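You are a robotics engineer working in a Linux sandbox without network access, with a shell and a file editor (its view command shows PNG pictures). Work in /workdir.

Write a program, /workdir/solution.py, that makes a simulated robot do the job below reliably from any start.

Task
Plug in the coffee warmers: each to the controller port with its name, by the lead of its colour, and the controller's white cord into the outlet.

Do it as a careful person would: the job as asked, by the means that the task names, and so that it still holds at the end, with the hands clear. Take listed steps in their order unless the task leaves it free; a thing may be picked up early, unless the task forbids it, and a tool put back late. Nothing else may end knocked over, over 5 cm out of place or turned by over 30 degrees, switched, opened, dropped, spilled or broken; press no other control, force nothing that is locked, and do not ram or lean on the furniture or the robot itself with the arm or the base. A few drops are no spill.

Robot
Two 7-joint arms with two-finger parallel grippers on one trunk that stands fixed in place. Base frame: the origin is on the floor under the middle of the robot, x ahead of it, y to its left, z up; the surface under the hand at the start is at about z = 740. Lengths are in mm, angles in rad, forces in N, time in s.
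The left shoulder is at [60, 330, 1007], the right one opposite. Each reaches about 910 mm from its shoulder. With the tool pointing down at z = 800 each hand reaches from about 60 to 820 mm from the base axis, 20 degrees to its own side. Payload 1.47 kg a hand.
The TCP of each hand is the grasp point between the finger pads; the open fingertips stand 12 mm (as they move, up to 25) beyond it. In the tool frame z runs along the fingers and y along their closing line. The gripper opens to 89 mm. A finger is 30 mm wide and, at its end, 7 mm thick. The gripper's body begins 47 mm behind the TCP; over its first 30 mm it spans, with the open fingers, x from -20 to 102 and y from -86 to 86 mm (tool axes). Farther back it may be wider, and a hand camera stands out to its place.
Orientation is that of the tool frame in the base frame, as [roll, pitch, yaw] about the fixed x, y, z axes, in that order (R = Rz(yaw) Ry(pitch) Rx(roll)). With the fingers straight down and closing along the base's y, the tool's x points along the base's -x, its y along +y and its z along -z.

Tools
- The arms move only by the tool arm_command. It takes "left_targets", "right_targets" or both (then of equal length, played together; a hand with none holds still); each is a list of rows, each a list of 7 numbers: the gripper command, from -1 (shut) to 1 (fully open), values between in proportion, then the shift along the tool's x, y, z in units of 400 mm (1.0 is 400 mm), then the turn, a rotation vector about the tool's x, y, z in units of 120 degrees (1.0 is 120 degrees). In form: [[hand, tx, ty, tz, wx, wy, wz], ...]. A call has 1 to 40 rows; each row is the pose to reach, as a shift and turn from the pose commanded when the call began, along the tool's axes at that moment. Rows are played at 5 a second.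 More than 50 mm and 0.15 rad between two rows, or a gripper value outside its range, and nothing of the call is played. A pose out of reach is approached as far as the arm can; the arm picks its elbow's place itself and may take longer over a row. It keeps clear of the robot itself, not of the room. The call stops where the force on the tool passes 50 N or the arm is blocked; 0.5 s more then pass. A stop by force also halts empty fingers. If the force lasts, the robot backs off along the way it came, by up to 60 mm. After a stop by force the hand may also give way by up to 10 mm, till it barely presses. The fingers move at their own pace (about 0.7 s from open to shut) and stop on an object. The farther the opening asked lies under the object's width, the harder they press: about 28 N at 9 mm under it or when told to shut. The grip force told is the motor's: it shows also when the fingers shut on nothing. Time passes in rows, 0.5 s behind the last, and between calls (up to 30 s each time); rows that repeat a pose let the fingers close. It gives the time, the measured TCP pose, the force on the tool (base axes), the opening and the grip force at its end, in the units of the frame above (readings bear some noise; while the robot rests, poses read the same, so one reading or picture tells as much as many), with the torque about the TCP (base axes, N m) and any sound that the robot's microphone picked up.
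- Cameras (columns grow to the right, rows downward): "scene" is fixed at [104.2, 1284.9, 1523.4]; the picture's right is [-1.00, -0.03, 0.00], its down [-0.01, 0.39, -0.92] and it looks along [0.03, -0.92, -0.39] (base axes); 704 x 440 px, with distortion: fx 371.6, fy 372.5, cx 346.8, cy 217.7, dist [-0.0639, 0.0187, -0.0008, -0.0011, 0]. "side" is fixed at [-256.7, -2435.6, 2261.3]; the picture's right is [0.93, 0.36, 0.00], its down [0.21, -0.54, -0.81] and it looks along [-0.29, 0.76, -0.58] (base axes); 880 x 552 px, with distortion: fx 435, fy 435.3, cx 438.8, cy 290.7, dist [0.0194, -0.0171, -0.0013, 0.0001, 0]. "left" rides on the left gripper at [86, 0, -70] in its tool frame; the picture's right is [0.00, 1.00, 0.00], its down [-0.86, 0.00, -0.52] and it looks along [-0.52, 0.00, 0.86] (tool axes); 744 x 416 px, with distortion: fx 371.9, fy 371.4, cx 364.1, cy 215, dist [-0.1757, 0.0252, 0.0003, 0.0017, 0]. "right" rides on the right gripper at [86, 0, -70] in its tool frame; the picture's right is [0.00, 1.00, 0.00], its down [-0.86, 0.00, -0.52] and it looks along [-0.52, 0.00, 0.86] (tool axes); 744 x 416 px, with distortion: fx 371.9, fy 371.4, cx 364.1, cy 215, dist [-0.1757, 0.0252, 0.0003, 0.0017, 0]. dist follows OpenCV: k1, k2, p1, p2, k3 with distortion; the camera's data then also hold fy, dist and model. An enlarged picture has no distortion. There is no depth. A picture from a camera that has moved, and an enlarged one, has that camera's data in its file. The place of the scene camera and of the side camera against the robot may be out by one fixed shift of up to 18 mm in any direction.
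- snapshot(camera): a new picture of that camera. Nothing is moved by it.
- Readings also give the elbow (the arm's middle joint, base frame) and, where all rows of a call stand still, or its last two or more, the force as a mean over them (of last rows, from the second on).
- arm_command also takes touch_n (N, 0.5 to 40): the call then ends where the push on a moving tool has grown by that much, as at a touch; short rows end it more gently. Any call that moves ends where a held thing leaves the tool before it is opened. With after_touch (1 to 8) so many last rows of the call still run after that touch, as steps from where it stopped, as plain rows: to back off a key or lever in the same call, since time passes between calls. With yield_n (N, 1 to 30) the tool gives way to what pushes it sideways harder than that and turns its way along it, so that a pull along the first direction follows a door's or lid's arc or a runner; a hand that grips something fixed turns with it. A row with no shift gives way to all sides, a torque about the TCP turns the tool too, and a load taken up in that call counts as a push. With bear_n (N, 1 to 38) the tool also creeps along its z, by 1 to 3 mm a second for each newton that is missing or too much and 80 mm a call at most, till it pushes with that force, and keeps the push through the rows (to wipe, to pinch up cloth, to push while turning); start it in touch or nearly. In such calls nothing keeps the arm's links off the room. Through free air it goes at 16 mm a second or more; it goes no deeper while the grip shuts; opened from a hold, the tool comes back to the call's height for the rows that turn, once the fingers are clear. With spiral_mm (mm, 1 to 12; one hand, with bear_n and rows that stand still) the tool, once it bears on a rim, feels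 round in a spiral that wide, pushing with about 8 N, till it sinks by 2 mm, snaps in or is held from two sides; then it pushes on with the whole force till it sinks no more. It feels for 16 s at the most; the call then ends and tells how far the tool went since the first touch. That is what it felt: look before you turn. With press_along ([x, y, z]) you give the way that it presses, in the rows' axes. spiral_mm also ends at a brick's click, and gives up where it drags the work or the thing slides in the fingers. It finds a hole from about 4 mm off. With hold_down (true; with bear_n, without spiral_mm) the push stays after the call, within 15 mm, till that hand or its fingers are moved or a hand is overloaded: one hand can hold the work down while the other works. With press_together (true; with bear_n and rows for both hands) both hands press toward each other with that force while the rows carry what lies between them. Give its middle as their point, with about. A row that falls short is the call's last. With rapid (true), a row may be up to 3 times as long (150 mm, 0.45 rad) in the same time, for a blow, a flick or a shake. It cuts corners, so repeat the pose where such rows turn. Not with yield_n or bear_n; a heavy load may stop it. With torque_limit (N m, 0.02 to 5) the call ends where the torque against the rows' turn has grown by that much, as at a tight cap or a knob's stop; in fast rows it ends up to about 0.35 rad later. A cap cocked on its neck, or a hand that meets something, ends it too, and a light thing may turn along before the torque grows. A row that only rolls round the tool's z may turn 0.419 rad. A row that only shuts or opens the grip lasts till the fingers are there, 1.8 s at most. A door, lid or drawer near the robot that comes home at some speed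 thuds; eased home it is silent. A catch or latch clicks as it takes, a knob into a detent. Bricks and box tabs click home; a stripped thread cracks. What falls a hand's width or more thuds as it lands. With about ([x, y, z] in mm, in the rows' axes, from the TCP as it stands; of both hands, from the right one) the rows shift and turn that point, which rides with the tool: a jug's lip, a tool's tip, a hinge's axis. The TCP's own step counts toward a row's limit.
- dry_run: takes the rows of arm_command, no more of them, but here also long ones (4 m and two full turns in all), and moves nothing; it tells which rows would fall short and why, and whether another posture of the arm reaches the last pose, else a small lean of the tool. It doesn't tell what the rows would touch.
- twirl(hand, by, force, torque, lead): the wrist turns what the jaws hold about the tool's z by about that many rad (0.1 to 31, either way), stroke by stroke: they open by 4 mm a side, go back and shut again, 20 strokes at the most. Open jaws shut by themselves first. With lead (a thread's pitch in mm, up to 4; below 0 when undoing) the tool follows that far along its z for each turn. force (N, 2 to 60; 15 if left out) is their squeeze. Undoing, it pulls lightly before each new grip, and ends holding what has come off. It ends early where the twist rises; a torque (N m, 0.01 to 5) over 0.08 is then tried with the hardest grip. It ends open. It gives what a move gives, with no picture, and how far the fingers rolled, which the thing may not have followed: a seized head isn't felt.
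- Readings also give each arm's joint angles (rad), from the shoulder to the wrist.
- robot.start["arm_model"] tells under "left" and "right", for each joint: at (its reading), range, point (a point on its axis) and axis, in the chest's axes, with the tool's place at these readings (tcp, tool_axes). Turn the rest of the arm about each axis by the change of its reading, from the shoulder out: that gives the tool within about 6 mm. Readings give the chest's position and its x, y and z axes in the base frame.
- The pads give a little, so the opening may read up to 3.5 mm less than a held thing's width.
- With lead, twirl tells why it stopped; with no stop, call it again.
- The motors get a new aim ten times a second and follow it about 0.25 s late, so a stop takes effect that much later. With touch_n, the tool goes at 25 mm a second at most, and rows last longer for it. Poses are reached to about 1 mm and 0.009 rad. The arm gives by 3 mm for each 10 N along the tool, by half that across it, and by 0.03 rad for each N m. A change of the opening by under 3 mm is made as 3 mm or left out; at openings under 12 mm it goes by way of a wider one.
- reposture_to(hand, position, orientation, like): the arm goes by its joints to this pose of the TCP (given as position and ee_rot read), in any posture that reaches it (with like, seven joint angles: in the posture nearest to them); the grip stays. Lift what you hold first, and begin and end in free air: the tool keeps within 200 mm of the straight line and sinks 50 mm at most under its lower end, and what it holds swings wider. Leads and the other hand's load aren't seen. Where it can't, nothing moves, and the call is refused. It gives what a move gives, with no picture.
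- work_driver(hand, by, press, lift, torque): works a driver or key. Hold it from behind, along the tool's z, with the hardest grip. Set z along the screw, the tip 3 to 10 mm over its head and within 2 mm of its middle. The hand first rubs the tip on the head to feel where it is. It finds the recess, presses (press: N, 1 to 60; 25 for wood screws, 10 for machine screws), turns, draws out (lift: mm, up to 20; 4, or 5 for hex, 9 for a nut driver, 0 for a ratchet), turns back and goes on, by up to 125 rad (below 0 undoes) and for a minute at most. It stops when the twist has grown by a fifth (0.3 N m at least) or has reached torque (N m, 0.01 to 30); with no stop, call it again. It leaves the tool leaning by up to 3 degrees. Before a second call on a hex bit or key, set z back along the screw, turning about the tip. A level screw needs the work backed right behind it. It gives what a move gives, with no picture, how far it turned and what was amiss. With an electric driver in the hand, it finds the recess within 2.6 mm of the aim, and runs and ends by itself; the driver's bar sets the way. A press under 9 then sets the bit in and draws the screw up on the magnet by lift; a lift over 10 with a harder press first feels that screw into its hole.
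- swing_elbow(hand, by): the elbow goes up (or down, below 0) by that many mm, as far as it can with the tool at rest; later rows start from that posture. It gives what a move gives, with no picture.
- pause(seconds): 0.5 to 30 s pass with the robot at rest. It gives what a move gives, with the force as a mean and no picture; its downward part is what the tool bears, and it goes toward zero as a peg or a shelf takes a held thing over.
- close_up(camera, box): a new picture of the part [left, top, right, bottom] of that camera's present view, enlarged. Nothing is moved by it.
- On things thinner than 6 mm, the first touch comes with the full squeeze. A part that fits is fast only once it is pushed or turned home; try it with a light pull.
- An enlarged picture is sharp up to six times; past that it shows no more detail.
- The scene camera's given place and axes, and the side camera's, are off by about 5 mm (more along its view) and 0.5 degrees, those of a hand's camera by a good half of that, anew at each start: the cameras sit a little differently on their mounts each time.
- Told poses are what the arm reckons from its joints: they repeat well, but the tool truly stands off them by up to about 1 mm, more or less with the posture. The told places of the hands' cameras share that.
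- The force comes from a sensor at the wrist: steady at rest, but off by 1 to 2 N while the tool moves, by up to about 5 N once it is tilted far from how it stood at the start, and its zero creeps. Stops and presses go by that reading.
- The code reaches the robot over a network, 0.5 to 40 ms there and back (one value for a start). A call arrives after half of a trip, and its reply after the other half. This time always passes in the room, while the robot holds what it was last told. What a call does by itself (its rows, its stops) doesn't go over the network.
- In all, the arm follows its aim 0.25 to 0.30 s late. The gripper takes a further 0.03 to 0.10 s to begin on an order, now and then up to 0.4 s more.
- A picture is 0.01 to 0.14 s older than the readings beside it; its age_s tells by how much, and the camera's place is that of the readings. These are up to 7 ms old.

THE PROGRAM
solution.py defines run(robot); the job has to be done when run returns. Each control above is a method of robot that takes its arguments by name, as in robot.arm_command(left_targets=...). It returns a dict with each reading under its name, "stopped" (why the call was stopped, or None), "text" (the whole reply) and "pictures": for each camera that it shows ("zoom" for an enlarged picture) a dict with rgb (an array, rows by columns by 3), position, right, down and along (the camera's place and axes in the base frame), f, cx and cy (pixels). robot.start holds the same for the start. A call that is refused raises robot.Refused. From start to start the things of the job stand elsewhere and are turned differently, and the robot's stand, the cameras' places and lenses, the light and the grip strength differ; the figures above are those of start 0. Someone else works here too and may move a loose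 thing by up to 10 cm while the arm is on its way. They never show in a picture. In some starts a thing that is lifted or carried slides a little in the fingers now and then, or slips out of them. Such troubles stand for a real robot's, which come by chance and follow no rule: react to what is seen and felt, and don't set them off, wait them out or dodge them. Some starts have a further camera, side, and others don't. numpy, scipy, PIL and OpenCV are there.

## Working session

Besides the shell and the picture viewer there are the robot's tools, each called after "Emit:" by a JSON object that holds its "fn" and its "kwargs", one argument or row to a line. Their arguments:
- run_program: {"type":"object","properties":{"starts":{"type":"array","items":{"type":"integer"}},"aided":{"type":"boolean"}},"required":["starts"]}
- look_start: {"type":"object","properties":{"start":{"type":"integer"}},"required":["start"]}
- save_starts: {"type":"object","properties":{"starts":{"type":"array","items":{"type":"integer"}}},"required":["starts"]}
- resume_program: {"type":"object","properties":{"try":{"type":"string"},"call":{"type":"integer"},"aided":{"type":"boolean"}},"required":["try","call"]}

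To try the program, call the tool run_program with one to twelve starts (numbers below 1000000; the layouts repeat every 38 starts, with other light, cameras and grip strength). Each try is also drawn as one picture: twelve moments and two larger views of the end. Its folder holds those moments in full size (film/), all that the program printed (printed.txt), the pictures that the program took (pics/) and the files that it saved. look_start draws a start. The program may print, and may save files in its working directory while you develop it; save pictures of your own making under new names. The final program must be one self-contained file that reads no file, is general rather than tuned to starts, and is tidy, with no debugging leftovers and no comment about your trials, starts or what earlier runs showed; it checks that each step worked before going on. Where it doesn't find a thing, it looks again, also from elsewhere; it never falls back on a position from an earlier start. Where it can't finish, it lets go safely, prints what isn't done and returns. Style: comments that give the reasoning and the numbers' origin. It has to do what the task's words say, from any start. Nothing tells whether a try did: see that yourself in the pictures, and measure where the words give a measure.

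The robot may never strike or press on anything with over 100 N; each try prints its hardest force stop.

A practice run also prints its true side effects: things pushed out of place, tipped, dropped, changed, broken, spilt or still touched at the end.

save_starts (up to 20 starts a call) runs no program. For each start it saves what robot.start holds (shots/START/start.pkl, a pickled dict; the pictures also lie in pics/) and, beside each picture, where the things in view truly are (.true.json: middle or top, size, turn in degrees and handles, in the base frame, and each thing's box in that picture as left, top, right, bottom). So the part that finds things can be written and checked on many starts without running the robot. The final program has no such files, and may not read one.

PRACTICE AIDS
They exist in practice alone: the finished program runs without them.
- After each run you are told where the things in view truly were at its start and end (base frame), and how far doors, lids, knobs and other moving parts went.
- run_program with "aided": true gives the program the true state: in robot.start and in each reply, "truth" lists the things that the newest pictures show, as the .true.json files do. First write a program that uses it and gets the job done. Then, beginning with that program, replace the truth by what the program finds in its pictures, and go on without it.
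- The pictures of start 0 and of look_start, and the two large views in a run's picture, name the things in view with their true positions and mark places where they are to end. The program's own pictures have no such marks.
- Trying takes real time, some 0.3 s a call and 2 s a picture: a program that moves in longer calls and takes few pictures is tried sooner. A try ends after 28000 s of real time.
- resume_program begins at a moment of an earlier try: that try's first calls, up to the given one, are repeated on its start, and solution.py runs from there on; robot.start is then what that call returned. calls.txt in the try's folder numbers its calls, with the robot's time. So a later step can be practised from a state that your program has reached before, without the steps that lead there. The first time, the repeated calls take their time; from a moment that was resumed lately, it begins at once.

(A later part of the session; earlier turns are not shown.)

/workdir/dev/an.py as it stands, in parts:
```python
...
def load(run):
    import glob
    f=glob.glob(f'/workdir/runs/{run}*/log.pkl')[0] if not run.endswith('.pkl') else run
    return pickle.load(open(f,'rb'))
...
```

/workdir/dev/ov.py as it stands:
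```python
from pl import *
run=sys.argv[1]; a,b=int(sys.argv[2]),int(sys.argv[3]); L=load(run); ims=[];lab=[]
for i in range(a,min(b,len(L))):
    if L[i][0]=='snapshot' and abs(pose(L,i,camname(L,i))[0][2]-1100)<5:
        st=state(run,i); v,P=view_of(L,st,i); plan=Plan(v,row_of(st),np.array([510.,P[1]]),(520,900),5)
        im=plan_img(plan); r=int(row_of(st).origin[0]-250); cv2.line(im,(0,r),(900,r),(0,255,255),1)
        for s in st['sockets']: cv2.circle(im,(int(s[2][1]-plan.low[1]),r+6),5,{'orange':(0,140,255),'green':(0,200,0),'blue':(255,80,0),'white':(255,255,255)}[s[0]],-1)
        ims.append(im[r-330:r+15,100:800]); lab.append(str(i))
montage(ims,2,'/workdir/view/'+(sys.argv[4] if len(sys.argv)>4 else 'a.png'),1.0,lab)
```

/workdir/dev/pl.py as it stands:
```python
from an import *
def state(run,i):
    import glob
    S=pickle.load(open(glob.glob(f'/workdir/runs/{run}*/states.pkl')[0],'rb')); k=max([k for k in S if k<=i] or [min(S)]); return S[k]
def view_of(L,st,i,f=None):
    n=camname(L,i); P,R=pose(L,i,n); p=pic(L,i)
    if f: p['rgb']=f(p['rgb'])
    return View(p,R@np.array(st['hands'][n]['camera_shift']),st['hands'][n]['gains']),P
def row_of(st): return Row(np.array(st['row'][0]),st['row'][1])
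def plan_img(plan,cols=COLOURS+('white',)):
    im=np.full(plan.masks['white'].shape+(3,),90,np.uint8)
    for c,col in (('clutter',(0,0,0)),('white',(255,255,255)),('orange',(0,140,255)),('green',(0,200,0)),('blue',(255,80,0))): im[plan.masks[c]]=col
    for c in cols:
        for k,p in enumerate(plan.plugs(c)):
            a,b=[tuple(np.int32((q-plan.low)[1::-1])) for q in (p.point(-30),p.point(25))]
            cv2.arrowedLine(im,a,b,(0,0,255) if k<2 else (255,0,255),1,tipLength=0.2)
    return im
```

Emit:
{"fn": "run_program", "kwargs": {
  "starts": [50,56,55,54,52,42,44,48]
}}

```text
start 50: the program ran to its end; ended at 552 s after 400 calls; force stops 0; side effects: none; picture: runs/023_start50/film.png
truly, at the start (base frame, mm): green lead middle [571.0, 25.0, 743.0]; green plug middle [575.0, 335.0, 746.0], turned 180.0 degrees; green plug middle [564.0, -287.0, 746.0], turned -173.0 degrees; orange lead middle [543.0, 104.0, 743.0]; orange plug middle [557.0, 418.0, 746.0], turned -12.0 degrees; orange plug middle [534.0, -210.0, 746.0], turned 179.0 degrees; blue lead middle [656.0, 63.0, 743.0]; blue plug middle [676.0, 374.0, 746.0], turned -11.0 degrees; blue plug middle [638.0, -248.0, 746.0], turned 180.0 degrees; white mains cord middle [626.0, -383.0, 746.0]; white mains plug middle [608.0, -464.0, 754.0], turned -90.0 degrees
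truly, at the end (base frame, mm): green lead middle [592.0, 67.0, 761.0]; green plug middle [685.0, 325.0, 780.0], turned 6.0 degrees; green plug middle [685.0, -142.0, 780.0], turned -172.0 degrees; orange lead middle [602.0, -13.0, 763.0]; orange plug middle [685.0, 165.0, 780.0], turned -103.0 degrees; orange plug middle [685.0, -278.0, 780.0], turned -103.0 degrees; blue lead middle [543.0, -63.0, 751.0]; blue plug middle [685.0, 5.0, 780.0], turned -23.0 degrees; blue plug middle [685.0, -210.0, 780.0], turned 99.0 degrees; white mains cord middle [649.0, -364.0, 769.0]; white mains plug middle [687.0, -425.0, 809.0], turned -90.0 degrees
    [hook 161] blue
    [draw_out 177] orange
    [draw_out 197] orange
all seven plugs are in
[cpu] 16 pics 74

start 56: the program ran to its end; ended at 523 s after 388 calls; force stops 0; side effects: none; picture: runs/023_start56/film.png
truly, at the start (base frame, mm): green lead middle [614.0, 239.0, 743.0]; green plug middle [666.0, 549.0, 746.0], turned 170.0 degrees; green plug middle [587.0, -75.0, 746.0], turned 156.0 degrees; orange lead middle [537.0, 305.0, 743.0]; orange plug middle [578.0, 618.0, 746.0], turned -23.0 degrees; orange plug middle [497.0, -8.0, 746.0], turned 175.0 degrees; blue lead middle [637.0, 239.0, 743.0]; blue plug middle [632.0, 549.0, 746.0], turned 179.0 degrees; blue plug middle [635.0, -73.0, 746.0], turned -178.0 degrees; white mains cord middle [630.0, -167.0, 746.0]; white mains plug middle [625.0, -233.0, 754.0], turned -90.0 degrees
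truly, at the end (base frame, mm): green lead middle [573.0, 283.0, 755.0]; green plug middle [684.0, 525.0, 780.0], turned 81.0 degrees; green plug middle [685.0, 58.0, 780.0], turned -93.0 degrees; orange lead middle [562.0, 148.0, 756.0]; orange plug middle [685.0, 365.0, 780.0], turned -44.0 degrees; orange plug middle [685.0, -78.0, 780.0], turned 147.0 degrees; blue lead middle [574.0, 165.0, 756.0]; blue plug middle [685.0, 205.0, 780.0], turned 64.0 degrees; blue plug middle [685.0, -10.0, 780.0], turned -124.0 degrees; white mains cord middle [649.0, -167.0, 769.0]; white mains plug middle [687.0, -225.0, 809.0], turned -90.0 degrees; red knob middle [535.0, -435.0, 754.0], turned -90.0 degrees; black chute middle [555.0, -515.0, 759.0], turned -90.0 degrees; catch pan middle [648.0, -375.0, 751.0], turned -90.0 degrees; wheel housing middle [655.0, -515.0, 760.0], turned -90.0 degrees
    [draw_out 165] blue
    [hook 185] green
all seven plugs are in
[cpu] 16 pics 72

start 55: the program ran to its end; ended at 614 s after 444 calls; force stops 0; side effects: none; picture: runs/023_start55/film.png
truly, at the start (base frame, mm): green lead middle [630.0, 241.0, 743.0]; green plug middle [640.0, 555.0, 746.0], turned 92.0 degrees; green plug middle [665.0, -71.0, 746.0], turned 126.0 degrees; orange lead middle [471.0, 111.0, 743.0]; orange plug middle [430.0, 424.0, 746.0], turned -8.0 degrees; orange plug middle [513.0, -202.0, 746.0], turned -170.0 degrees; blue lead middle [640.0, 126.0, 743.0]; blue plug middle [653.0, 438.0, 746.0], turned -11.0 degrees; blue plug middle [629.0, -185.0, 746.0], turned -179.0 degrees; white mains cord middle [631.0, -254.0, 746.0]; white mains plug middle [627.0, -313.0, 754.0], turned -91.0 degrees
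truly, at the end (base frame, mm): green lead middle [570.0, 183.0, 755.0]; green plug middle [684.0, 425.0, 779.0], turned -5.0 degrees; green plug middle [685.0, -41.0, 780.0], turned 94.0 degrees; orange lead middle [557.0, 45.0, 756.0]; orange plug middle [685.0, 265.0, 780.0], turned 12.0 degrees; orange plug middle [685.0, -177.0, 780.0], turned -133.0 degrees; blue lead middle [556.0, 40.0, 757.0]; blue plug middle [685.0, 105.0, 780.0], turned 78.0 degrees; blue plug middle [685.0, -110.0, 780.0], turned -166.0 degrees; white mains cord middle [649.0, -268.0, 769.0]; white mains plug middle [687.0, -325.0, 809.0], turned -90.0 degrees; red knob middle [535.0, -535.0, 754.0], turned -90.0 degrees; catch pan middle [648.0, -475.0, 751.0], turned -90.0 degrees
    [draw_out 48] blue
    [hook 69] green
    [draw_out 209] green
    [hook 229] blue
all seven plugs are in
[cpu] 16 pics 77

start 54: the program ran to its end; ended at 580 s after 422 calls; force stops 0; side effects: none; picture: runs/023_start54/film.png
truly, at the start (base frame, mm): green lead middle [625.0, 23.0, 745.0]; green plug middle [597.0, 336.0, 746.0], turned 138.0 degrees; green plug middle [664.0, -288.0, 746.0], turned -151.0 degrees; orange lead middle [518.0, 124.0, 743.0]; orange plug middle [519.0, 439.0, 746.0], turned -16.0 degrees; orange plug middle [517.0, -192.0, 746.0], turned -178.0 degrees; blue lead middle [663.0, 109.0, 743.0]; blue plug middle [666.0, 421.0, 746.0], turned -8.0 degrees; blue plug middle [661.0, -202.0, 746.0], turned -165.0 degrees; white mains cord middle [621.0, -249.0, 746.0]; white mains plug middle [588.0, -295.0, 754.0], turned -83.0 degrees
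truly, at the end (base frame, mm): green lead middle [579.0, 175.0, 757.0]; green plug middle [685.0, 425.0, 780.0], turned -30.0 degrees; green plug middle [685.0, -42.0, 779.0], turned -95.0 degrees; orange lead middle [559.0, 53.0, 756.0]; orange plug middle [685.0, 265.0, 780.0], turned 22.0 degrees; orange plug middle [685.0, -178.0, 780.0], turned -129.0 degrees; blue lead middle [551.0, 10.0, 754.0]; blue plug middle [685.0, 105.0, 780.0], turned 89.0 degrees; blue plug middle [685.0, -110.0, 780.0], turned 99.0 degrees; white mains cord middle [650.0, -261.0, 770.0]; white mains plug middle [687.0, -325.0, 809.0], turned -90.0 degrees; red knob middle [535.0, -535.0, 754.0], turned -90.0 degrees; catch pan middle [648.0, -475.0, 751.0], turned -90.0 degrees
    [hook 48] blue
    [hook 64] green
    [draw_out 82] blue
    [draw_out 82] green
    [hook 213] blue
all seven plugs are in
[cpu] 17 pics 76

start 52: the program ran to its end; ended at 571 s after 424 calls; force stops 0; side effects: none; picture: runs/023_start52/film.png
truly, at the start (base frame, mm): green lead middle [619.0, 132.0, 743.0]; green plug middle [617.0, 445.0, 746.0], turned -2.0 degrees; green plug middle [622.0, -182.0, 746.0], turned -175.0 degrees; orange lead middle [509.0, 153.0, 743.0]; orange plug middle [545.0, 467.0, 746.0], turned -20.0 degrees; orange plug middle [473.0, -160.0, 746.0], turned 175.0 degrees; blue lead middle [529.0, -21.0, 743.0]; blue plug middle [566.0, 289.0, 746.0], turned -14.0 degrees; blue plug middle [493.0, -330.0, 747.0], turned -96.0 degrees; white mains cord middle [580.0, -314.0, 746.0]; white mains plug middle [574.0, -392.0, 754.0], turned -96.0 degrees
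truly, at the end (base frame, mm): green lead middle [523.0, 141.0, 754.0]; green plug middle [635.0, 375.0, 780.0], turned -55.0 degrees; green plug middle [635.0, -92.0, 780.0], turned 175.0 degrees; orange lead middle [513.0, -11.0, 755.0]; orange plug middle [634.0, 215.0, 780.0], turned -35.0 degrees; orange plug middle [635.0, -228.0, 780.0], turned -129.0 degrees; blue lead middle [483.0, -54.0, 753.0]; blue plug middle [635.0, 55.0, 780.0], turned 34.0 degrees; blue plug middle [635.0, -160.0, 780.0], turned -165.0 degrees; white mains cord middle [598.0, -316.0, 769.0]; white mains plug middle [637.0, -375.0, 809.0], turned -90.0 degrees; red knob middle [485.0, -585.0, 754.0], turned -90.0 degrees; catch pan middle [597.0, -525.0, 751.0], turned -90.0 degrees
    [hook 48] green
    [hook 182] green
    [draw_out 278] green
setback: the fingers met something above the table
    [draw_out 288] green
all seven plugs are in
[cpu] 16 pics 77

start 42: the program ran to its end; ended at 668 s after 480 calls; force stops 0; side effects: none; picture: runs/023_start42/film.png
truly, at the start (base frame, mm): green lead middle [503.0, 92.0, 743.0]; green plug middle [559.0, 401.0, 746.0], turned -12.0 degrees; green plug middle [449.0, -217.0, 746.0], turned 174.0 degrees; orange lead middle [636.0, 274.0, 743.0]; orange plug middle [613.0, 586.0, 746.0], turned -1.0 degrees; orange plug middle [661.0, -37.0, 746.0], turned -13.0 degrees; blue lead middle [617.0, 125.0, 744.0]; blue plug middle [607.0, 435.0, 747.0], turned -2.0 degrees; blue plug middle [631.0, -186.0, 746.0], turned 180.0 degrees; white mains cord middle [621.0, -271.0, 746.0]; white mains plug middle [588.0, -344.0, 754.0], turned -91.0 degrees
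truly, at the end (base frame, mm): green lead middle [577.0, 170.0, 759.0]; green plug middle [685.0, 425.0, 780.0], turned -101.0 degrees; green plug middle [684.0, -42.0, 779.0], turned -165.0 degrees; orange lead middle [575.0, 67.0, 756.0]; orange plug middle [685.0, 265.0, 780.0], turned -62.0 degrees; orange plug middle [685.0, -177.0, 780.0], turned 102.0 degrees; blue lead middle [566.0, 68.0, 755.0]; blue plug middle [685.0, 105.0, 780.0], turned 3.0 degrees; blue plug middle [684.0, -109.0, 779.0], turned -146.0 degrees; white mains cord middle [650.0, -262.0, 770.0]; white mains plug middle [688.0, -325.0, 809.0], turned -90.0 degrees; red knob middle [535.0, -535.0, 754.0], turned -90.0 degrees; catch pan middle [648.0, -475.0, 751.0], turned -90.0 degrees
    [draw_out 48] blue
    [hook 69] orange
    [draw_out 210] blue
setback: the left hand fell short of [453. -44. 876.]
    [draw_out 231] blue
    [draw_out 255] green
    [draw_out 275] blue
    [draw_out 275] orange
all seven plugs are in
[cpu] 18 pics 86

start 44: the program ran to its end; ended at 584 s after 430 calls; force stops 0; side effects: none; picture: runs/023_start44/film.png
truly, at the start (base frame, mm): green lead middle [462.0, 86.0, 743.0]; green plug middle [521.0, 394.0, 746.0], turned -13.0 degrees; green plug middle [403.0, -223.0, 746.0], turned 174.0 degrees; orange lead middle [552.0, 253.0, 744.0]; orange plug middle [517.0, 570.0, 746.0], turned 53.0 degrees; orange plug middle [597.0, -56.0, 746.0], turned 85.0 degrees; blue lead middle [573.0, 153.0, 743.0]; blue plug middle [563.0, 466.0, 746.0], turned 122.0 degrees; blue plug middle [594.0, -156.0, 746.0], turned 168.0 degrees; white mains cord middle [580.0, -246.0, 746.0]; white mains plug middle [574.0, -292.0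, 754.0], turned -85.0 degrees
truly, at the end (base frame, mm): green lead middle [521.0, 190.0, 756.0]; green plug middle [635.0, 425.0, 780.0], turned -127.0 degrees; green plug middle [635.0, -42.0, 780.0], turned 157.0 degrees; orange lead middle [519.0, 37.0, 754.0]; orange plug middle [635.0, 265.0, 780.0], turned 176.0 degrees; orange plug middle [635.0, -178.0, 780.0], turned -155.0 degrees; blue lead middle [497.0, 45.0, 756.0]; blue plug middle [635.0, 105.0, 780.0], turned -96.0 degrees; blue plug middle [635.0, -110.0, 780.0], turned -133.0 degrees; white mains cord middle [599.0, -267.0, 770.0]; white mains plug middle [637.0, -325.0, 809.0], turned -90.0 degrees; red knob middle [485.0, -535.0, 754.0], turned -90.0 degrees; catch pan middle [597.0, -475.0, 751.0], turned -90.0 degrees; black chute middle [505.0, -615.0, 759.0], turned -90.0 degrees
    [draw_out 48] blue
setback: the fingers came down on something
    [stopped] 98 stopped in row 4 (right hand): the held thing left the tool; the commanded pose is now the measured one
setback: stopped in row 4 (right hand): the held thing left the tool; the commanded pose is now the measured one
    [draw_out 222] green
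all seven plugs are in
[cpu] 17 pics 81

start 48: the program ran to its end; ended at 529 s after 393 calls; force stops 0; side effects: none; picture: runs/023_start48/film.png
truly, at the start (base frame, mm): green lead middle [572.0, 173.0, 744.0]; green plug middle [580.0, 482.0, 746.0], turned -5.0 degrees; green plug middle [572.0, -135.0, 748.0], turned -178.0 degrees; orange lead middle [427.0, 64.0, 743.0]; orange plug middle [478.0, 376.0, 746.0], turned -25.0 degrees; orange plug middle [377.0, -248.0, 746.0], turned 173.0 degrees; blue lead middle [591.0, 37.0, 743.0]; blue plug middle [614.0, 343.0, 746.0], turned -29.0 degrees; blue plug middle [572.0, -271.0, 747.0], turned -91.0 degrees; white mains cord middle [633.0, -265.0, 746.0]; white mains plug middle [636.0, -335.0, 754.0], turned -96.0 degrees
truly, at the end (base frame, mm): green lead middle [572.0, 180.0, 756.0]; green plug middle [685.0, 425.0, 780.0], turned 65.0 degrees; green plug middle [685.0, -42.0, 780.0], turned -144.0 degrees; orange lead middle [559.0, 49.0, 755.0]; orange plug middle [685.0, 265.0, 779.0], turned -10.0 degrees; orange plug middle [685.0, -178.0, 780.0], turned -161.0 degrees; blue lead middle [552.0, 29.0, 752.0]; blue plug middle [685.0, 105.0, 780.0], turned -8.0 degrees; blue plug middle [685.0, -110.0, 780.0], turned -147.0 degrees; white mains cord middle [648.0, -270.0, 768.0]; white mains plug middle [687.0, -325.0, 809.0], turned -90.0 degrees; red knob middle [535.0, -535.0, 754.0], turned -90.0 degrees; catch pan middle [647.0, -475.0, 751.0], turned -90.0 degrees
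    [draw_out 48] green
    [draw_out 67] green
all seven plugs are in
[cpu] 16 pics 73
```

```bash
cd /workdir && cp dev/core.py dev/core_023.py && sed -n 1,75p runs/023_start44/trace.txt | cut -c1-190
```

```text
[cal] [-4.   3.1 -0.2] [ 2.2  1.6 -0.6] row [650.   77.5 740.5] 0.0 call 43
[sockets] oc[ 649.8 -178.5  779.9] ow[650.  265.5 781.1] gc[650.4 -42.5 779.5] gw[649.9 425.9 781. ] bc[ 649.8 -110.6  780. ] bw[650.1 105.4 781.3]
[call 43]
      rank orange gap 54 y -52 yaw -79 [0.0, 1.0, 0.0, 2.0, 1.0] {'blue'}
      rank green gap 248 y -218 yaw -99 [0.0, 1.0, 1.0, 2.0, 0.0] 
      rank blue gap 57 y -152 yaw -87 [0.0, 1.0, 1.0, 0.0, 0.0] 
    [lying 48] [599.7 -72.8 745.4] yaw -82.5 pitch -0.4 met 0.94 [0.93, 0.94, 0.57, 0.26] 
the controller's DECAF port: orange plug at [600. -73.], heading -82
    [make_room 48]
    [draw_out 48] blue
    [touch 59] -0.5 angles [61.1  0.  -0. ]
    [lay_down 62]
[call 66]
      rank orange gap 83 y -27 yaw -52 [0.0, 1.0, 1.0, 0.0, 1.0] {'blue'}
      rank green gap 247 y -217 yaw -100 [0.0, 1.0, 1.0, 3.0, 0.0] 
      rank blue gap 92 y -62 yaw -70 [0.0, 1.0, 1.0, 0.0, 0.0] 
    [lying 71] [565.2 -83.1 746.2] yaw -73.5 pitch 1.9 met 0.94 [0.94, 0.94, 0.65, 0.28] 
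the controller's HOT WATER port: blue plug at [565. -83.], heading -74
    [lying 75] [565.3 -82.2 746.2] yaw -72.8 pitch -2.1 met 0.97 [0.97, 0.97, 0.51, 0.47, 0.97, 0.97, 0.68, 0.26] 
    [touch 80] 7.4 angles [-72.8   0.    0. ]
setback: the fingers came down on something
[call 80]
      rank orange gap 83 y -27 yaw -52 [0.0, 1.0, 1.0, 0.0, 1.0] {'blue'}
      rank green gap 248 y -218 yaw -100 [0.0, 1.0, 1.0, 3.0, 0.0] 
      rank blue gap 92 y -62 yaw -70 [0.0, 1.0, 1.0, 0.0, 0.0] 
    [lying 85] [565.  -83.3 746.3] yaw -73.5 pitch 1.9 met 0.94 [0.94, 0.94, 0.69, 0.25] 
the controller's HOT WATER port: blue plug at [565. -83.], heading -73
    [lying 89] [565.3 -82.3 746. ] yaw -72.8 pitch -1.8 met 0.97 [0.97, 0.96, 0.5, 0.48, 0.97, 0.97, 0.61, 0.27] 
    [touch 95] -0.7 angles [-72.8   0.    0. ]
    [stopped] 98 stopped in row 4 (right hand): the held thing left the tool; the commanded pose is now the measured one
setback: stopped in row 4 (right hand): the held thing left the tool; the commanded pose is now the measured one
[call 98]
      rank orange gap 79 y -29 yaw -57 [0.0, 1.0, 1.0, 0.0, 0.0] 
      rank green gap 247 y -217 yaw -100 [0.0, 1.0, 1.0, 3.0, 0.0] 
      rank blue gap 89 y -72 yaw -70 [0.0, 1.0, 1.0, 0.0, 0.0] 
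    [lying 103] [568.6 -92.2 746.5] yaw -72.7 pitch 1.6 met 0.94 [0.93, 0.94, 0.66, 0.27] 
the controller's HOT WATER port: blue plug at [569. -92.], heading -73
    [lying 107] [569.1 -91.5 746.2] yaw -72.2 pitch -1.4 met 0.97 [0.97, 0.96, 0.51, 0.48, 0.96, 0.96, 0.72, 0.41] 
    [touch 111] -0.7 angles [-72.2   0.    0. ]
    [behind 117] [-0.7 -0.3  1.   1.6] strength 0.47 
    held at [-22.4  -0.3  17.9] pitch 1.6
    push 0.8/0 1.2/2 2.4/6 3.5/8 4.3/11 4.7/13 5.4/18 5.7/20 6.2/22 10.2/18*(0.2,0.2) 10.2/22 10.1/7 9.9/1
    [behind 137] [ 2.4  0.   0.6 -0.2] strength 0.51 
    standoff the controller's HOT WATER port 0.2
[call 137]
      rank orange gap 75 y -35 yaw -59 [0.0, 1.0, 1.0, 0.0, 0.0] 
      rank green gap 247 y -218 yaw -100 [0.0, 1.0, 1.0, 3.0, 0.0] 
    [lying 142] [585.7 -52.8 746.3] yaw -62.6 pitch 1.9 met 0.94 [0.94, 0.93, 0.49, 0.26] 
the controller's DECAF port: orange plug at [586. -53.], heading -63
    [lying 146] [585.6 -51.9 746.1] yaw -61.9 pitch -1.6 met 0.97 [0.96, 0.96, 0.54, 0.47, 0.97, 0.96, 0.64, 0.26] 
    [touch 152] -0.6 angles [-61.9   0.    0. ]
    [behind 158] [ 0.3 -0.   1.5  3.4] strength 0.50 
    held at [-22.4  -0.   17.6] pitch 3.4
    push 1.6/-1 2.9/1 3.7/3 5.0/6 5.9/8 6.5/10 9.0/9 10.6/12*(0.3,0.2) 10.6/13 10.7/18 10.8/23 10.5/8 10.4/1
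    [behind 176] [ 2.5  0.4  0.7 -0.7] strength 0.58 
    standoff the controller's DECAF port 0.0
[call 176]
      rank green gap 248 y -219 yaw -99 [0.0, 1.0, 1.0, 0.0, 0.0] 
    [lying 181] [ 399.3 -238.8  745.9] yaw -101.2 pitch -0.4 met 0.93 [0.93, 0.92, 0.46, 0.41] 
the controller's REGULAR port: green plug at [ 399. -239.], heading -101
    [lying 185] [ 400.7 -238.7  746.1] yaw -101.3 pitch -1.4 met 0.96 [0.96, 0.96, 0.5, 0.46, 0.96, 0.96, 0.62, 0.26] 
    [touch 189] -0.6 angles [-101.3    0.     0. ]
    [behind 195] [ 0.  -0.2  2.   3.6] strength 0.45 
    held at [-21.8  -0.2  17.1] pitch 3.6
    push 1.2/-0 1.8/6 2.6/8 2.9/9 4.0/12 4.5/15 5.0/18 8.3/16*(0.1,1.0) 9.1/16 9.2/20 9.1/4 9.1/3 9.2/1
    [behind 215] [ 2.4  0.1  0.7 -0.8] strength 0.51 
    standoff the controller's REGULAR port 0.1
[call 215]
      rank orange gap 113 y 380 yaw 82 [0.0, 1.0, 0.0, 0.0, 1.0] {'green'}
      rank green gap 129 y 388 yaw 80 [0.0, 1.0, 0.0, 5.0, 1.0] {'orange'}
      rank blue gap 79 y 446 yaw 84 [0.0, 1.0, 1.0, 0.0, 0.0] 
    [lying 222] [539.7 403.4 746.5] yaw 85.4 pitch 1.1 met 0.96 [0.94, 0.93, 0.96, 0.26] 
the warmer's DECAF port: orange plug at [540. 403.], heading 85
    [make_room 222]
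    [draw_out 222] green
```

```bash
cd /workdir && awk '/call 20[0-9]\]/{f=1} f' runs/023_start42/trace.txt | head -70 | cut -c1-190; echo ------; awk '/call 27[0-9]\]/{f=1} f' runs/023_start52/trace.txt | head -40 | cut -c1-190
```

```text
[call 203]
      rank orange gap 84 y 391 yaw 86 [0.0, 1.0, 0.0, 0.0, 1.0] {'blue'}
      rank green gap 143 y 393 yaw 79 [0.0, 1.0, 1.0, 4.0, 0.0] 
      rank blue gap 100 y 414 yaw 89 [0.0, 1.0, 0.0, 0.0, 1.0] {'orange'}
    [lying 210] [599.7 437.6 746.5] yaw 91.4 pitch 1.3 met 0.95 [0.93, 0.93, 0.95, 0.27] 
the warmer's HOT WATER port: blue plug at [600. 438.], heading 91
    [make_room 210]
    [draw_out 210] blue
    [touch 219] -0.0 angles [53.4  0.  -0. ]
    [lay_down 222]
setback: the left hand fell short of [453. -44. 876.]
[call 226]
      rank orange gap 100 y 343 yaw 76 [0.0, 1.0, 1.0, 1.0, 0.0] 
      rank green gap 152 y 321 yaw 70 [0.0, 1.0, 1.0, 1.0, 0.0] 
      rank blue gap 124 y 282 yaw 72 [0.0, 1.0, 0.0, 0.0, 1.0] {'orange'}
    [lying 231] [581.5 303.6 745.1] yaw 76.5 pitch -0.1 met 0.88 [0.88, 0.87, 0.81, 0.26] 
the warmer's HOT WATER port: blue plug at [582. 304.], heading 76
    [make_room 231]
    [draw_out 231] blue
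    [touch 239] -0.1 angles [47.8  0.  -0. ]
    [lay_down 242]
[call 246]
      rank orange gap 147 y 276 yaw 53 [0.0, 1.0, 1.0, 0.0, 0.0] 
      rank green gap 152 y 321 yaw 66 [0.0, 1.0, 1.0, 0.0, 0.0] 
    [lying 251] [566.3 296.1 746.8] yaw 54.4 pitch -2.1 met 0.96 [0.96, 0.96, 0.95, 0.36] 
the warmer's DECAF port: orange plug at [566. 296.], heading 54
    [lying 255] [565.4 295.5 746.8] yaw 49.0 pitch -2.9 met 0.78 [0.77, 0.78, 0.76, 0.46, 0.78, 0.48, 0.77, 0.25] 
    [make_room 255]
    [draw_out 255] green
    [touch 263] -0.2 angles [66.  0. -0.]
    [lay_down 266]
[call 270]
      rank orange gap 147 y 280 yaw 47 [0.0, 1.0, 1.0, 0.0, 0.0] 
      rank green gap 213 y 317 yaw 67 [0.0, 1.0, 1.0, 0.0, 0.0] 
      rank blue gap 184 y 226 yaw 28 [0.0, 1.0, 0.0, 0.0, 1.0] {'orange'}
    [lying 275] [533.2 239.3 746.1] yaw 34.3 pitch 1.0 met 0.79 [0.79, 0.79, 0.3, 0.26] 
the warmer's HOT WATER port: blue plug at [533. 239.], heading 34
    [make_room 275]
    [draw_out 275] blue
    [draw_out 275] orange
    [touch 284] 0.1 angles [47.3  0.  -0. ]
    [lay_down 287]
[call 291]
      rank orange gap 136 y 206 yaw 22 [0.0, 1.0, 1.0, 0.0, 0.0] 
      rank green gap 213 y 318 yaw 67 [0.0, 1.0, 1.0, 0.0, 0.0] 
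      rank blue gap 187 y 225 yaw 37 [0.0, 1.0, 1.0, 0.0, 0.0] 
    [lying 296] [530.8 239.9 746.4] yaw 38.1 pitch 0.8 met 0.98 [0.96, 0.95, 0.98, 0.35] 
the warmer's HOT WATER port: blue plug at [531. 240.], heading 38
    [lying 300] [530.  240.  746.3] yaw 37.7 pitch -2.0 met 0.97 [0.96, 0.96, 0.64, 0.41, 0.97, 0.97, 0.73, 0.27] 
    [touch 304] -0.0 angles [37.7  0.  -0. ]
    [behind 310] [0.7 0.1 0.8 0.7] strength 0.45 
    held at [-22.5   0.1  18.3] pitch 0.7
    push 3.3/-0 3.8/5 4.3/6 5.1/9 6.1/12 8.3/10 10.1/11*(-0.1,-0.0) 10.1/15 10.2/20 10.1/4 10.0/-0
    [behind 326] [ 3.  -0.2 -0.4 -1.2] strength 0.46 
    standoff the warmer's HOT WATER port 0.5
[call 326]
      rank orange gap 135 y 209 yaw 12 [0.0, 1.0, 1.0, 0.0, 0.0] 
      rank green gap 213 y 318 yaw 67 [0.0, 1.0, 1.0, 0.0, 0.0] 
    [lying 331] [586.6 215.2 745.7] yaw 14.0 pitch -0.4 met 0.93 [0.93, 0.93, 0.81, 0.37] 
the warmer's DECAF port: orange plug at [587. 215.], heading 14
    [lying 335] [586.6 216.6 745.9] yaw 14.2 pitch -2.1 met 0.99 [0.99, 0.99, 0.67, 0.42, 0.99, 0.96, 0.89, 0.26] 
    [touch 342] 0.1 angles [14.2  0.  -0. ]
    [behind 348] [ 0.4 -0.2  0.9  0.8] strength 0.48 
    held at [-22.7  -0.2  18.5] pitch 0.8
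    push 3.9/-0 4.1/3 5.2/6 6.1/10 6.6/12 9.5/8*(0.0,-0.0) 11.1/11 11.2/17 11.2/22 11.0/3 11.0/2 11.0/-1
    [behind 367] [ 3.3 -0.3 -0.3 -1.5] strength 0.46 
    standoff the warmer's DECAF port 0.2
[call 367]
      rank green gap 213 y 318 yaw 68 [0.0, 1.0, 1.0, 0.0, 0.0] 
    [lying 372] [495.  338.4 745.5] yaw 68.5 pitch -1.3 met 0.93 [0.93, 0.92, 0.7, 0.35] 
------
[call 273]
      rank green gap 58 y 434 yaw 106 [0.0, 1.0, 1.0, 0.0, 0.0] 
    [lying 278] [586.1 455.9 746.5] yaw 107.8 pitch 1.9 met 0.98 [0.98, 0.93, 0.83, 0.26] 
the warmer's REGULAR port: green plug at [586. 456.], heading 108
    [make_room 278]
    [draw_out 278] green
setback: the fingers met something above the table
[call 283]
      rank green gap 58 y 434 yaw 106 [0.0, 1.0, 1.0, 0.0, 0.0] 
    [lying 288] [586.2 455.7 746.5] yaw 107.9 pitch 2.1 met 0.98 [0.98, 0.93, 0.82, 0.25] 
the warmer's REGULAR port: green plug at [586. 456.], heading 108
    [make_room 288]
    [draw_out 288] green
    [touch 297] -0.1 angles [85.3  0.  -0. ]
    [lay_down 300]
[call 304]
      rank green gap 92 y 350 yaw 78 [0.0, 1.0, 1.0, 0.0, 0.0] 
    [lying 309] [561.8 372.8 746.4] yaw 81.7 pitch 2.0 met 0.98 [0.96, 0.98, 0.88, 0.25] 
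the warmer's REGULAR port: green plug at [562. 373.], heading 82
    [lying 313] [560.8 372.6 746.7] yaw 80.9 pitch -1.5 met 0.97 [0.97, 0.96, 0.5, 0.46, 0.97, 0.96, 0.7, 0.24] 
    [touch 319] -0.1 angles [80.9  0.  -0. ]
    [behind 325] [0.7 0.1 0.9 0. ] strength 0.43 
    held at [-22.4   0.1  18.3] pitch 0.0
    push 0.3/-0 2.2/2 3.5/4 4.3/6 5.4/8 6.4/11 8.2/10 10.1/10*(0.5,-0.1) 10.1/16 10.2/22 10.0/3 10.1/2
    [behind 344] [ 3.7  0.2 -0.3 -1. ] strength 0.43 
    standoff the warmer's REGULAR port -0.2
[call 354]
      rank white gap 82 y -392 yaw -6 [0.0, 1.0, 1.0, 0.0, 0.0] 
    [lying 359] [ 585.7 -394.1  756.2] yaw -6.3 pitch 2.1 met 0.97 [0.97, 0.97, 0.38] 
the outlet: white plug at [ 586. -394.], heading -6
    [lying 363] [ 585.  -392.3  755.4] yaw -6.1 pitch -0.1 met 0.86 [0.84, 0.84, 0.28, 0.84, 0.84, 0.86] 
    [touch 369] -1.7 angles [-6.1  0.   0. ]
    [behind 375] [ 1.7  0.4 -1.5 -0. ] strength 0.41 
    held at [-23.5   0.4  11.1] pitch -0.0
    push 9.6/-1 9.5/2 10.4/7 12.5/6 13.0/9 14.4/12 15.0/16 16.1/18 16.8/20 17.1/24 21.2/19*(0.5,-1.0) 21.4/23 21.3/4 21.2/2 21.2/2
    [behind 397] [ 6.2 -0.1  0.9  1. ] strength 0.28 
    standoff the outlet -0.4
    [inspect 397]
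    [behind 403] [ 3.5  0.1 -0.3 -1.1] strength 0.43 
    standoff the warmer's REGULAR port 0.0
```

View /workdir/runs/023_start44/film.png

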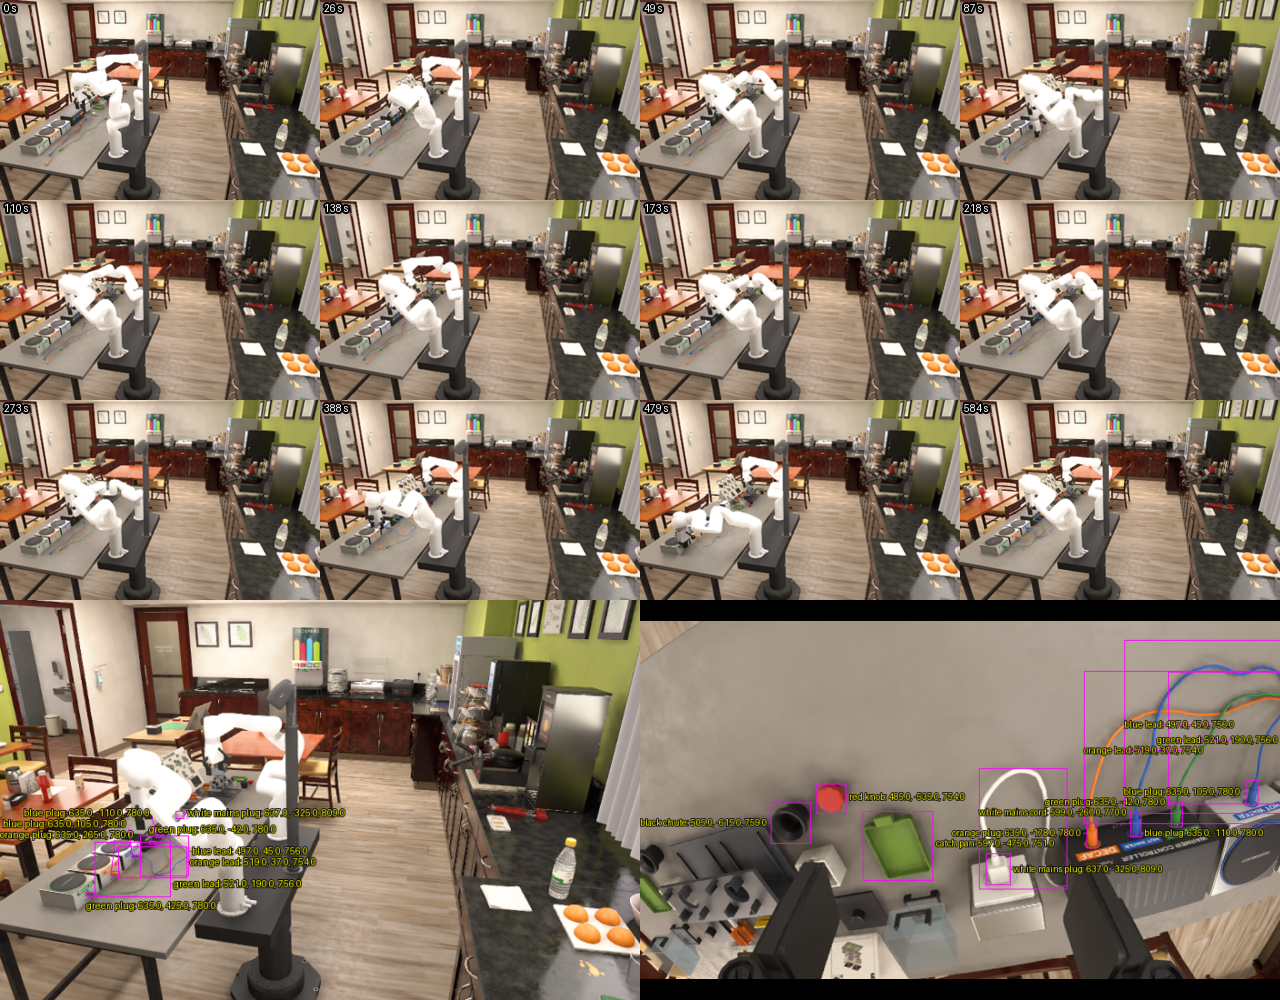

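```bash
cd /workdir && cat > dev/t7.py <<'EOF'
import sys, pickle, numpy as np
np.set_printoptions(suppress=True, precision=1, linewidth=200)
run, a, b, hand = sys.argv[1], int(sys.argv[2]), int(sys.argv[3]), sys.argv[4]
log = pickle.load(open(f'runs/{run}/log.pkl', 'rb'))
for n in range(a, b + 1):
    name, kw, r = log[n]
    if hand + '_position' in r:
        print(n, name, {k: v for k, v in kw.items() if 'targets' not in k and k not in ('like', 'orientation')}, np.array(r[hand + '_position']), np.round(np.degrees(r[hand + '_ee_rot'])), 'F', np.array(r[hand + '_ft_force']), 'w', r[hand + '_grip_width'], 'J', np.round(r[hand + '_joint angles'], 2).tolist(), r.get('stopped'))
        extra = [l for l in r['text'].splitlines() if not l.startswith(('left_', 'right_', 'time', 'chest'))]
        if extra: print('      ', ' | '.join(extra)[:260])
    else: print(n, name)
EOF
python dev/t7.py 023_start44 76 99 right; echo; python dev/t7.py 023_start42 218 227 left; echo; python dev/t7.py 023_start52 279 284 left; dev/py dev/ov.py 023_start44 43 140 view/a44.png; dev/py dev/ov.py 023_start42 200 300 view/a42.png
```

```text
76 arm_command {} [559.6 -61.7 816.1] [180.   0. 107.] F [0.1 0.3 0.3] w 18.9 J [-0.33, 0.81, 1.02, 1.77, -0.8, 1.04, -0.88] None
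       right joints allow a turn about the tool's z of: [4.363, -2.269]
77 arm_command {} [558.5 -60.9 816.1] [180.   0. 107.] F [0.3 0.3 0.2] w 18.9 J [-0.33, 0.81, 1.02, 1.77, -0.8, 1.04, -0.88] None
       right joints allow a turn about the tool's z of: [4.363, -2.269]
78 arm_command {'touch_n': 6} [558.  -61.4 783.8] [180.  -0. 107.] F [0.2 0.2 0.1] w 18.9 J [-0.31, 0.85, 0.97, 1.78, -0.84, 0.98, -0.86] None
       right joints allow a turn about the tool's z of: [5.061, -2.269]
79 arm_command {} [559.1 -61.  783.7] [180.   0. 107.] F [0.1 0.3 0.3] w 18.9 J [-0.3, 0.85, 0.96, 1.78, -0.84, 0.98, -0.86] None
       right joints allow a turn about the tool's z of: [5.061, -2.269]
80 arm_command {'touch_n': 3} [559.5 -60.4 773.2] [180.   0. 107.] F [0.1 0.4 0.2] w 18.9 J [-0.29, 0.87, 0.94, 1.77, -0.85, 0.97, -0.86] stopped in row 14 (right hand): the force on the tool changed by as much as was asked; the commanded pose now lies on the row's line, as far along as the tool got
       right joints allow a turn about the tool's z of: [5.061, -2.269] | stopped in row 14 (right hand): the force on the tool changed by as much as was asked; the commanded pose now lies on the row's line, as far along as the tool got
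81 arm_command {} [559.5 -60.2 940.4] [180.   0. 107.] F [0.1 0.3 0.4] w 18.9 J [-0.39, 0.65, 1.15, 1.64, -0.62, 1.27, -0.99] None
       right joints allow a turn about the tool's z of: [4.363, -2.269]
82 reposture_to {'hand': 'right', 'position': [455.0, -110.52730075937272, 1100.4779956532757]} [ 455.  -110.8 1100.1] [-180.   -8.  180.] F [ 0.  -0.2  0. ] w 18.9 J [-0.86, 0.5, 1.71, 1.6, -0.39, 1.71, -2.28] None
83 arm_command {} [ 454.4 -110.5 1100.8] [-180.   -8.  180.] F [-0.1  0.3 -0.1] w 88.3 J [-0.85, 0.5, 1.7, 1.59, -0.39, 1.71, -2.29] None
       right joints allow a turn about the tool's z of: [5.585, -1.222]
84 snapshot
85 close_up
86 reposture_to {'hand': 'right', 'position': [558.7327353047835, -62.1795234931441, 940.3]} [559.1 -61.9 939.9] [-180.   -0.  107.] F [0.3 0.2 0.2] w 88.3 J [-0.4, 0.66, 1.17, 1.64, -0.63, 1.28, -0.97] None
87 arm_command {} [558.6 -62.7 816.3] [180.   0. 107.] F [0.2 0.4 0.3] w 19.2 J [-0.34, 0.8, 1.02, 1.78, -0.8, 1.03, -0.87] None
       right joints allow a turn about the tool's z of: [4.363, -2.269]
88 snapshot
89 close_up
90 arm_command {} [558.7 -61.6 815.8] [-180.    0.  107.] F [0.1 0.3 0.1] w 19.2 J [-0.33, 0.81, 1.02, 1.76, -0.79, 1.05, -0.88] None
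       right joints allow a turn about the tool's z of: [4.363, -2.269]
91 arm_command {'touch_n': 6} [559.3 -61.2 783.9] [-180.    0.  107.] F [0.2 0.4 0.3] w 19.2 J [-0.3, 0.86, 0.96, 1.77, -0.84, 0.99, -0.86] None
       right joints allow a turn about the tool's z of: [5.061, -2.269]
92 arm_command {} [558.3 -60.9 783.7] [180.   0. 107.] F [0.1 0.4 0.4] w 19.2 J [-0.3, 0.85, 0.96, 1.78, -0.84, 0.98, -0.86] None
       right joints allow a turn about the tool's z of: [5.061, -2.269]
93 arm_command {} [558.3 -60.9 783.8] [180.   0. 107.] F [0.  0.4 0.4] w 19.2 J [-0.3, 0.85, 0.96, 1.78, -0.84, 0.98, -0.86] None
       right joints allow a turn about the tool's z of: [5.061, -2.269]
94 arm_command {} [559.2 -61.7 783.9] [-180.   -1.  107.] F [0.3 0.4 0.1] w 19.2 J [-0.31, 0.86, 0.97, 1.77, -0.83, 0.99, -0.87] None
       right joints allow a turn about the tool's z of: [5.061, -2.269]
95 arm_command {'touch_n': 3} [559.3 -61.8 765.1] [-180.   -0.  107.] F [0.  0.2 0.6] w 19.2 J [-0.29, 0.88, 0.94, 1.77, -0.86, 0.96, -0.86] stopped in row 22 (right hand): the force on the tool changed by as much as was asked; the commanded pose now lies on the row's line, as far along as the tool got
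       right joints allow a turn about the tool's z of: [5.061, -2.269] | stopped in row 22 (right hand): the force on the tool changed by as much as was asked; the commanded pose now lies on the row's line, as far along as the tool got
96 arm_command {} [559.3 -61.8 765.1] [-180.   -0.  107.] F [0.1 0.3 0.2] w 12.7 J [-0.29, 0.88, 0.94, 1.77, -0.86, 0.96, -0.86] None
       right joints allow a turn about the tool's z of: [5.061, -2.269]
97 arm_command {} [559.3 -62.2 776.8] [-180.   -0.  107.] F [ 0.1  0.3 -0.1] w 12.7 J [-0.3, 0.86, 0.95, 1.77, -0.84, 0.97, -0.87] None
       right joints allow a turn about the tool's z of: [5.061, -2.269]
98 arm_command {} [559.8 -62.2 820.2] [-180.   -0.  107.] F [0.1 0.4 0. ] w 0.0 J [-0.33, 0.79, 1.01, 1.76, -0.77, 1.04, -0.9] stopped in row 4 (right hand): the held thing left the tool; the commanded pose is now the measured one
       right joints allow a turn about the tool's z of: [4.363, -2.269] | stopped in row 4 (right hand): the held thing left the tool; the commanded pose is now the measured one
99 arm_command {} [559.7 -62.  941.1] [-180.   -1.  107.] F [ 0.1  0.5 -0.2] w 0.0 J [-0.39, 0.65, 1.16, 1.64, -0.61, 1.27, -0.99] None
       right joints allow a turn about the tool's z of: [4.363, -2.269]

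218 arm_command {} [562.3  60.8 783.3] [ 180.    0. -126.] F [-0.4  0.1 -0.3] w 17.7 J [-0.34, 0.93, 1.04, 1.75, -0.93, 1.05, -1.16] None
       left joints allow a turn about the tool's z of: [1.92, -5.411]
219 arm_command {'touch_n': 3} [562.7  60.  765.3] [ 180.    0. -126.] F [-0.5  0.4 -0.1] w 17.7 J [-0.33, 0.97, 1.03, 1.74, -0.97, 1.03, -1.14] stopped in row 21 (left hand): the force on the tool changed by as much as was asked; the commanded pose now lies on the row's line, as far along as the tool got
       left joints allow a turn about the tool's z of: [1.92, -5.411] | stopped in row 21 (left hand): the force on the tool changed by as much as was asked; the commanded pose now lies on the row's line, as far along as the tool got
220 arm_command {} [562.7  60.  765.3] [ 180.    0. -126.] F [-0.3  0.3 -0.5] w 3.2 J [-0.33, 0.97, 1.03, 1.74, -0.97, 1.03, -1.14] None
       left joints allow a turn about the tool's z of: [1.92, -5.411]
221 arm_command {} [562.4  59.6 777.4] [ 180.    0. -126.] F [-0.1 -0.1 -0.5] w 3.2 J [-0.34, 0.95, 1.05, 1.74, -0.95, 1.05, -1.15] None
       left joints allow a turn about the tool's z of: [1.92, -5.411]
222 arm_command {} [561.8  60.1 875.5] [ 180.    0. -126.] F [-0.1 -0.1 -0.9] w 3.2 J [-0.41, 0.82, 1.19, 1.7, -0.81, 1.21, -1.22] None
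       left joints allow a turn about the tool's z of: [1.92, -4.712]
223 arm_command {} [458.9 -42.5 874.7] [-179.    0. -126.] F [11.  -2.4 -4.2] w 3.2 J [-0.25, 0.75, 1.24, 1.84, -0.8, 1.14, -0.93] None
       left joints allow a turn about the tool's z of: [2.269, -4.363]
224 arm_command {'touch_n': 4} [454.7 -43.6 769.1] [-179.    0. -127.] F [ 2.1 -0.6  0.7] w 3.2 J [-0.15, 0.89, 1.05, 1.89, -0.97, 0.96, -0.85] stopped in row 29 (left hand): the force on the tool changed by as much as was asked; the commanded pose now lies on the row's line, as far along as the tool got
       left joints allow a turn about the tool's z of: [2.269, -5.061] | stopped in row 29 (left hand): the force on the tool changed by as much as was asked; the commanded pose now lies on the row's line, as far along as the tool got
225 arm_command {} [453.9 -43.4 769.3] [-179.    0. -127.] F [-0.2  0.2 -0.3] w 15.2 J [-0.15, 0.89, 1.05, 1.89, -0.97, 0.96, -0.84] None
       left joints allow a turn about the tool's z of: [2.269, -5.061]
226 arm_command {} [454.3 -42.8 798.9] [-179.    0. -127.] F [-0.1  0.1 -0.6] w 15.2 J [-0.18, 0.84, 1.1, 1.89, -0.91, 1.0, -0.87] None
       left joints allow a turn about the tool's z of: [2.269, -5.061]
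227 arm_command {} [454.3 -42.7 940.2] [-179.    0. -127.] F [-0.2 -0.1 -0.3] w 15.2 J [-0.29, 0.66, 1.33, 1.77, -0.69, 1.25, -1.0] None
       left joints allow a turn about the tool's z of: [2.269, -4.363]

279 reposture_to {'hand': 'left', 'position': [583.7785692209717, 229.4735357751978, 940.3]} [584.3 229.4 940.7] [-180.    0.  -94.] F [ 0.4 -0.2 -0.2] w 88.7 J [-0.85, 0.57, 1.26, 1.8, -0.58, 1.22, -1.05] None
280 arm_command {} [582.8 229.2 815.5] [180.   0. -94.] F [-0.2  0.1  0.2] w 18.4 J [-0.72, 0.71, 1.04, 1.92, -0.76, 0.97, -0.96] None
       left joints allow a turn about the tool's z of: [2.269, -4.538]
281 snapshot
282 arm_command {} [584.8 230.5 815.5] [-180.   -0.  -94.] F [-0.1  0.2  0.1] w 18.4 J [-0.73, 0.72, 1.05, 1.92, -0.76, 0.96, -0.97] None
       left joints allow a turn about the tool's z of: [2.269, -4.538]
283 arm_command {'touch_n': 6} [585.8 230.3 797.9] [-180.   -0.  -94.] F [-0.7  0.2  2.3] w 18.4 J [-0.7, 0.74, 1.01, 1.92, -0.78, 0.93, -0.95] stopped in row 8 (left hand): the force on the tool changed by as much as was asked; the commanded pose now lies on the row's line, as far along as the tool got
       left joints allow a turn about the tool's z of: [2.269, -5.236] | stopped in row 8 (left hand): the force on the tool changed by as much as was asked; the commanded pose now lies on the row's line, as far along as the tool got
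284 arm_command {} [585.9 230.  939.2] [-180.   -0.  -94.] F [-0.3  0.2 -0.2] w 18.4 J [-0.84, 0.56, 1.24, 1.79, -0.56, 1.2, -1.08] None
       left joints allow a turn about the tool's z of: [2.269, -4.363]
```

View /workdir/view/a42.png

```text
The path /workdir/view/a42.png does not exist. Please provide a valid path.
```

View /workdir/view/a44.png

```text
The path /workdir/view/a44.png does not exist. Please provide a valid path.
```

```bash
cd /workdir && dev/py dev/ov.py 023_start52 170 310 view/a52.png; cat dev/ov.py dev/pl.py
```

```text
from pl import *
run=sys.argv[1]; a,b=int(sys.argv[2]),int(sys.argv[3]); L=load(run); ims=[];lab=[]
for i in range(a,min(b,len(L))):
    if L[i][0]=='snapshot' and abs(pose(L,i,camname(L,i))[0][2]-1100)<5:
        st=state(run,i); v,P=view_of(L,st,i); plan=Plan(v,row_of(st),np.array([510.,P[1]]),(520,900),5)
        im=plan_img(plan); r=int(row_of(st).origin[0]-250); cv2.line(im,(0,r),(900,r),(0,255,255),1)
        for s in st['sockets']: cv2.circle(im,(int(s[2][1]-plan.low[1]),r+6),5,{'orange':(0,140,255),'green':(0,200,0),'blue':(255,80,0),'white':(255,255,255)}[s[0]],-1)
        ims.append(im[r-330:r+15,100:800]); lab.append(str(i))
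montage(ims,2,'/workdir/view/'+(sys.argv[4] if len(sys.argv)>4 else 'a.png'),1.0,lab)
from an import *
def state(run,i):
    import glob
    S=pickle.load(open(glob.glob(f'/workdir/runs/{run}*/states.pkl')[0],'rb')); k=max([k for k in S if k<=i] or [min(S)]); return S[k]
def view_of(L,st,i,f=None):
    n=camname(L,i); P,R=pose(L,i,n); p=pic(L,i)
    if f: p['rgb']=f(p['rgb'])
    return View(p,R@np.array(st['hands'][n]['camera_shift']),st['hands'][n]['gains']),P
def row_of(st): return Row(np.array(st['row'][0]),st['row'][1])
def plan_img(plan,cols=COLOURS+('white',)):
    im=np.full(plan.masks['white'].shape+(3,),90,np.uint8)
    for c,col in (('clutter',(0,0,0)),('white',(255,255,255)),('orange',(0,140,255)),('green',(0,200,0)),('blue',(255,80,0))): im[plan.masks[c]]=col
    for c in cols:
        for k,p in enumerate(plan.plugs(c)):
            a,b=[tuple(np.int32((q-plan.low)[1::-1])) for q in (p.point(-30),p.point(25))]
            cv2.arrowedLine(im,a,b,(0,0,255) if k<2 else (255,0,255),1,tipLength=0.2)
    return im
```

```bash
cd /workdir && dev/py dev/ov.py 023_start44 43 140 a44.png; dev/py dev/ov.py 023_start42 200 300 a42.png;  dev/py dev/ov.py 023_start52 170 310 a52.png; ls -la view/a42.png view/a44.png view/a52.png
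```

```text
-rw-r--r-- 1 agent agent 31377 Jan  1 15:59 view/a42.png
-rw-r--r-- 1 agent agent 33598 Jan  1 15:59 view/a44.png
-rw-r--r-- 1 agent agent 29455 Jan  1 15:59 view/a52.png
```

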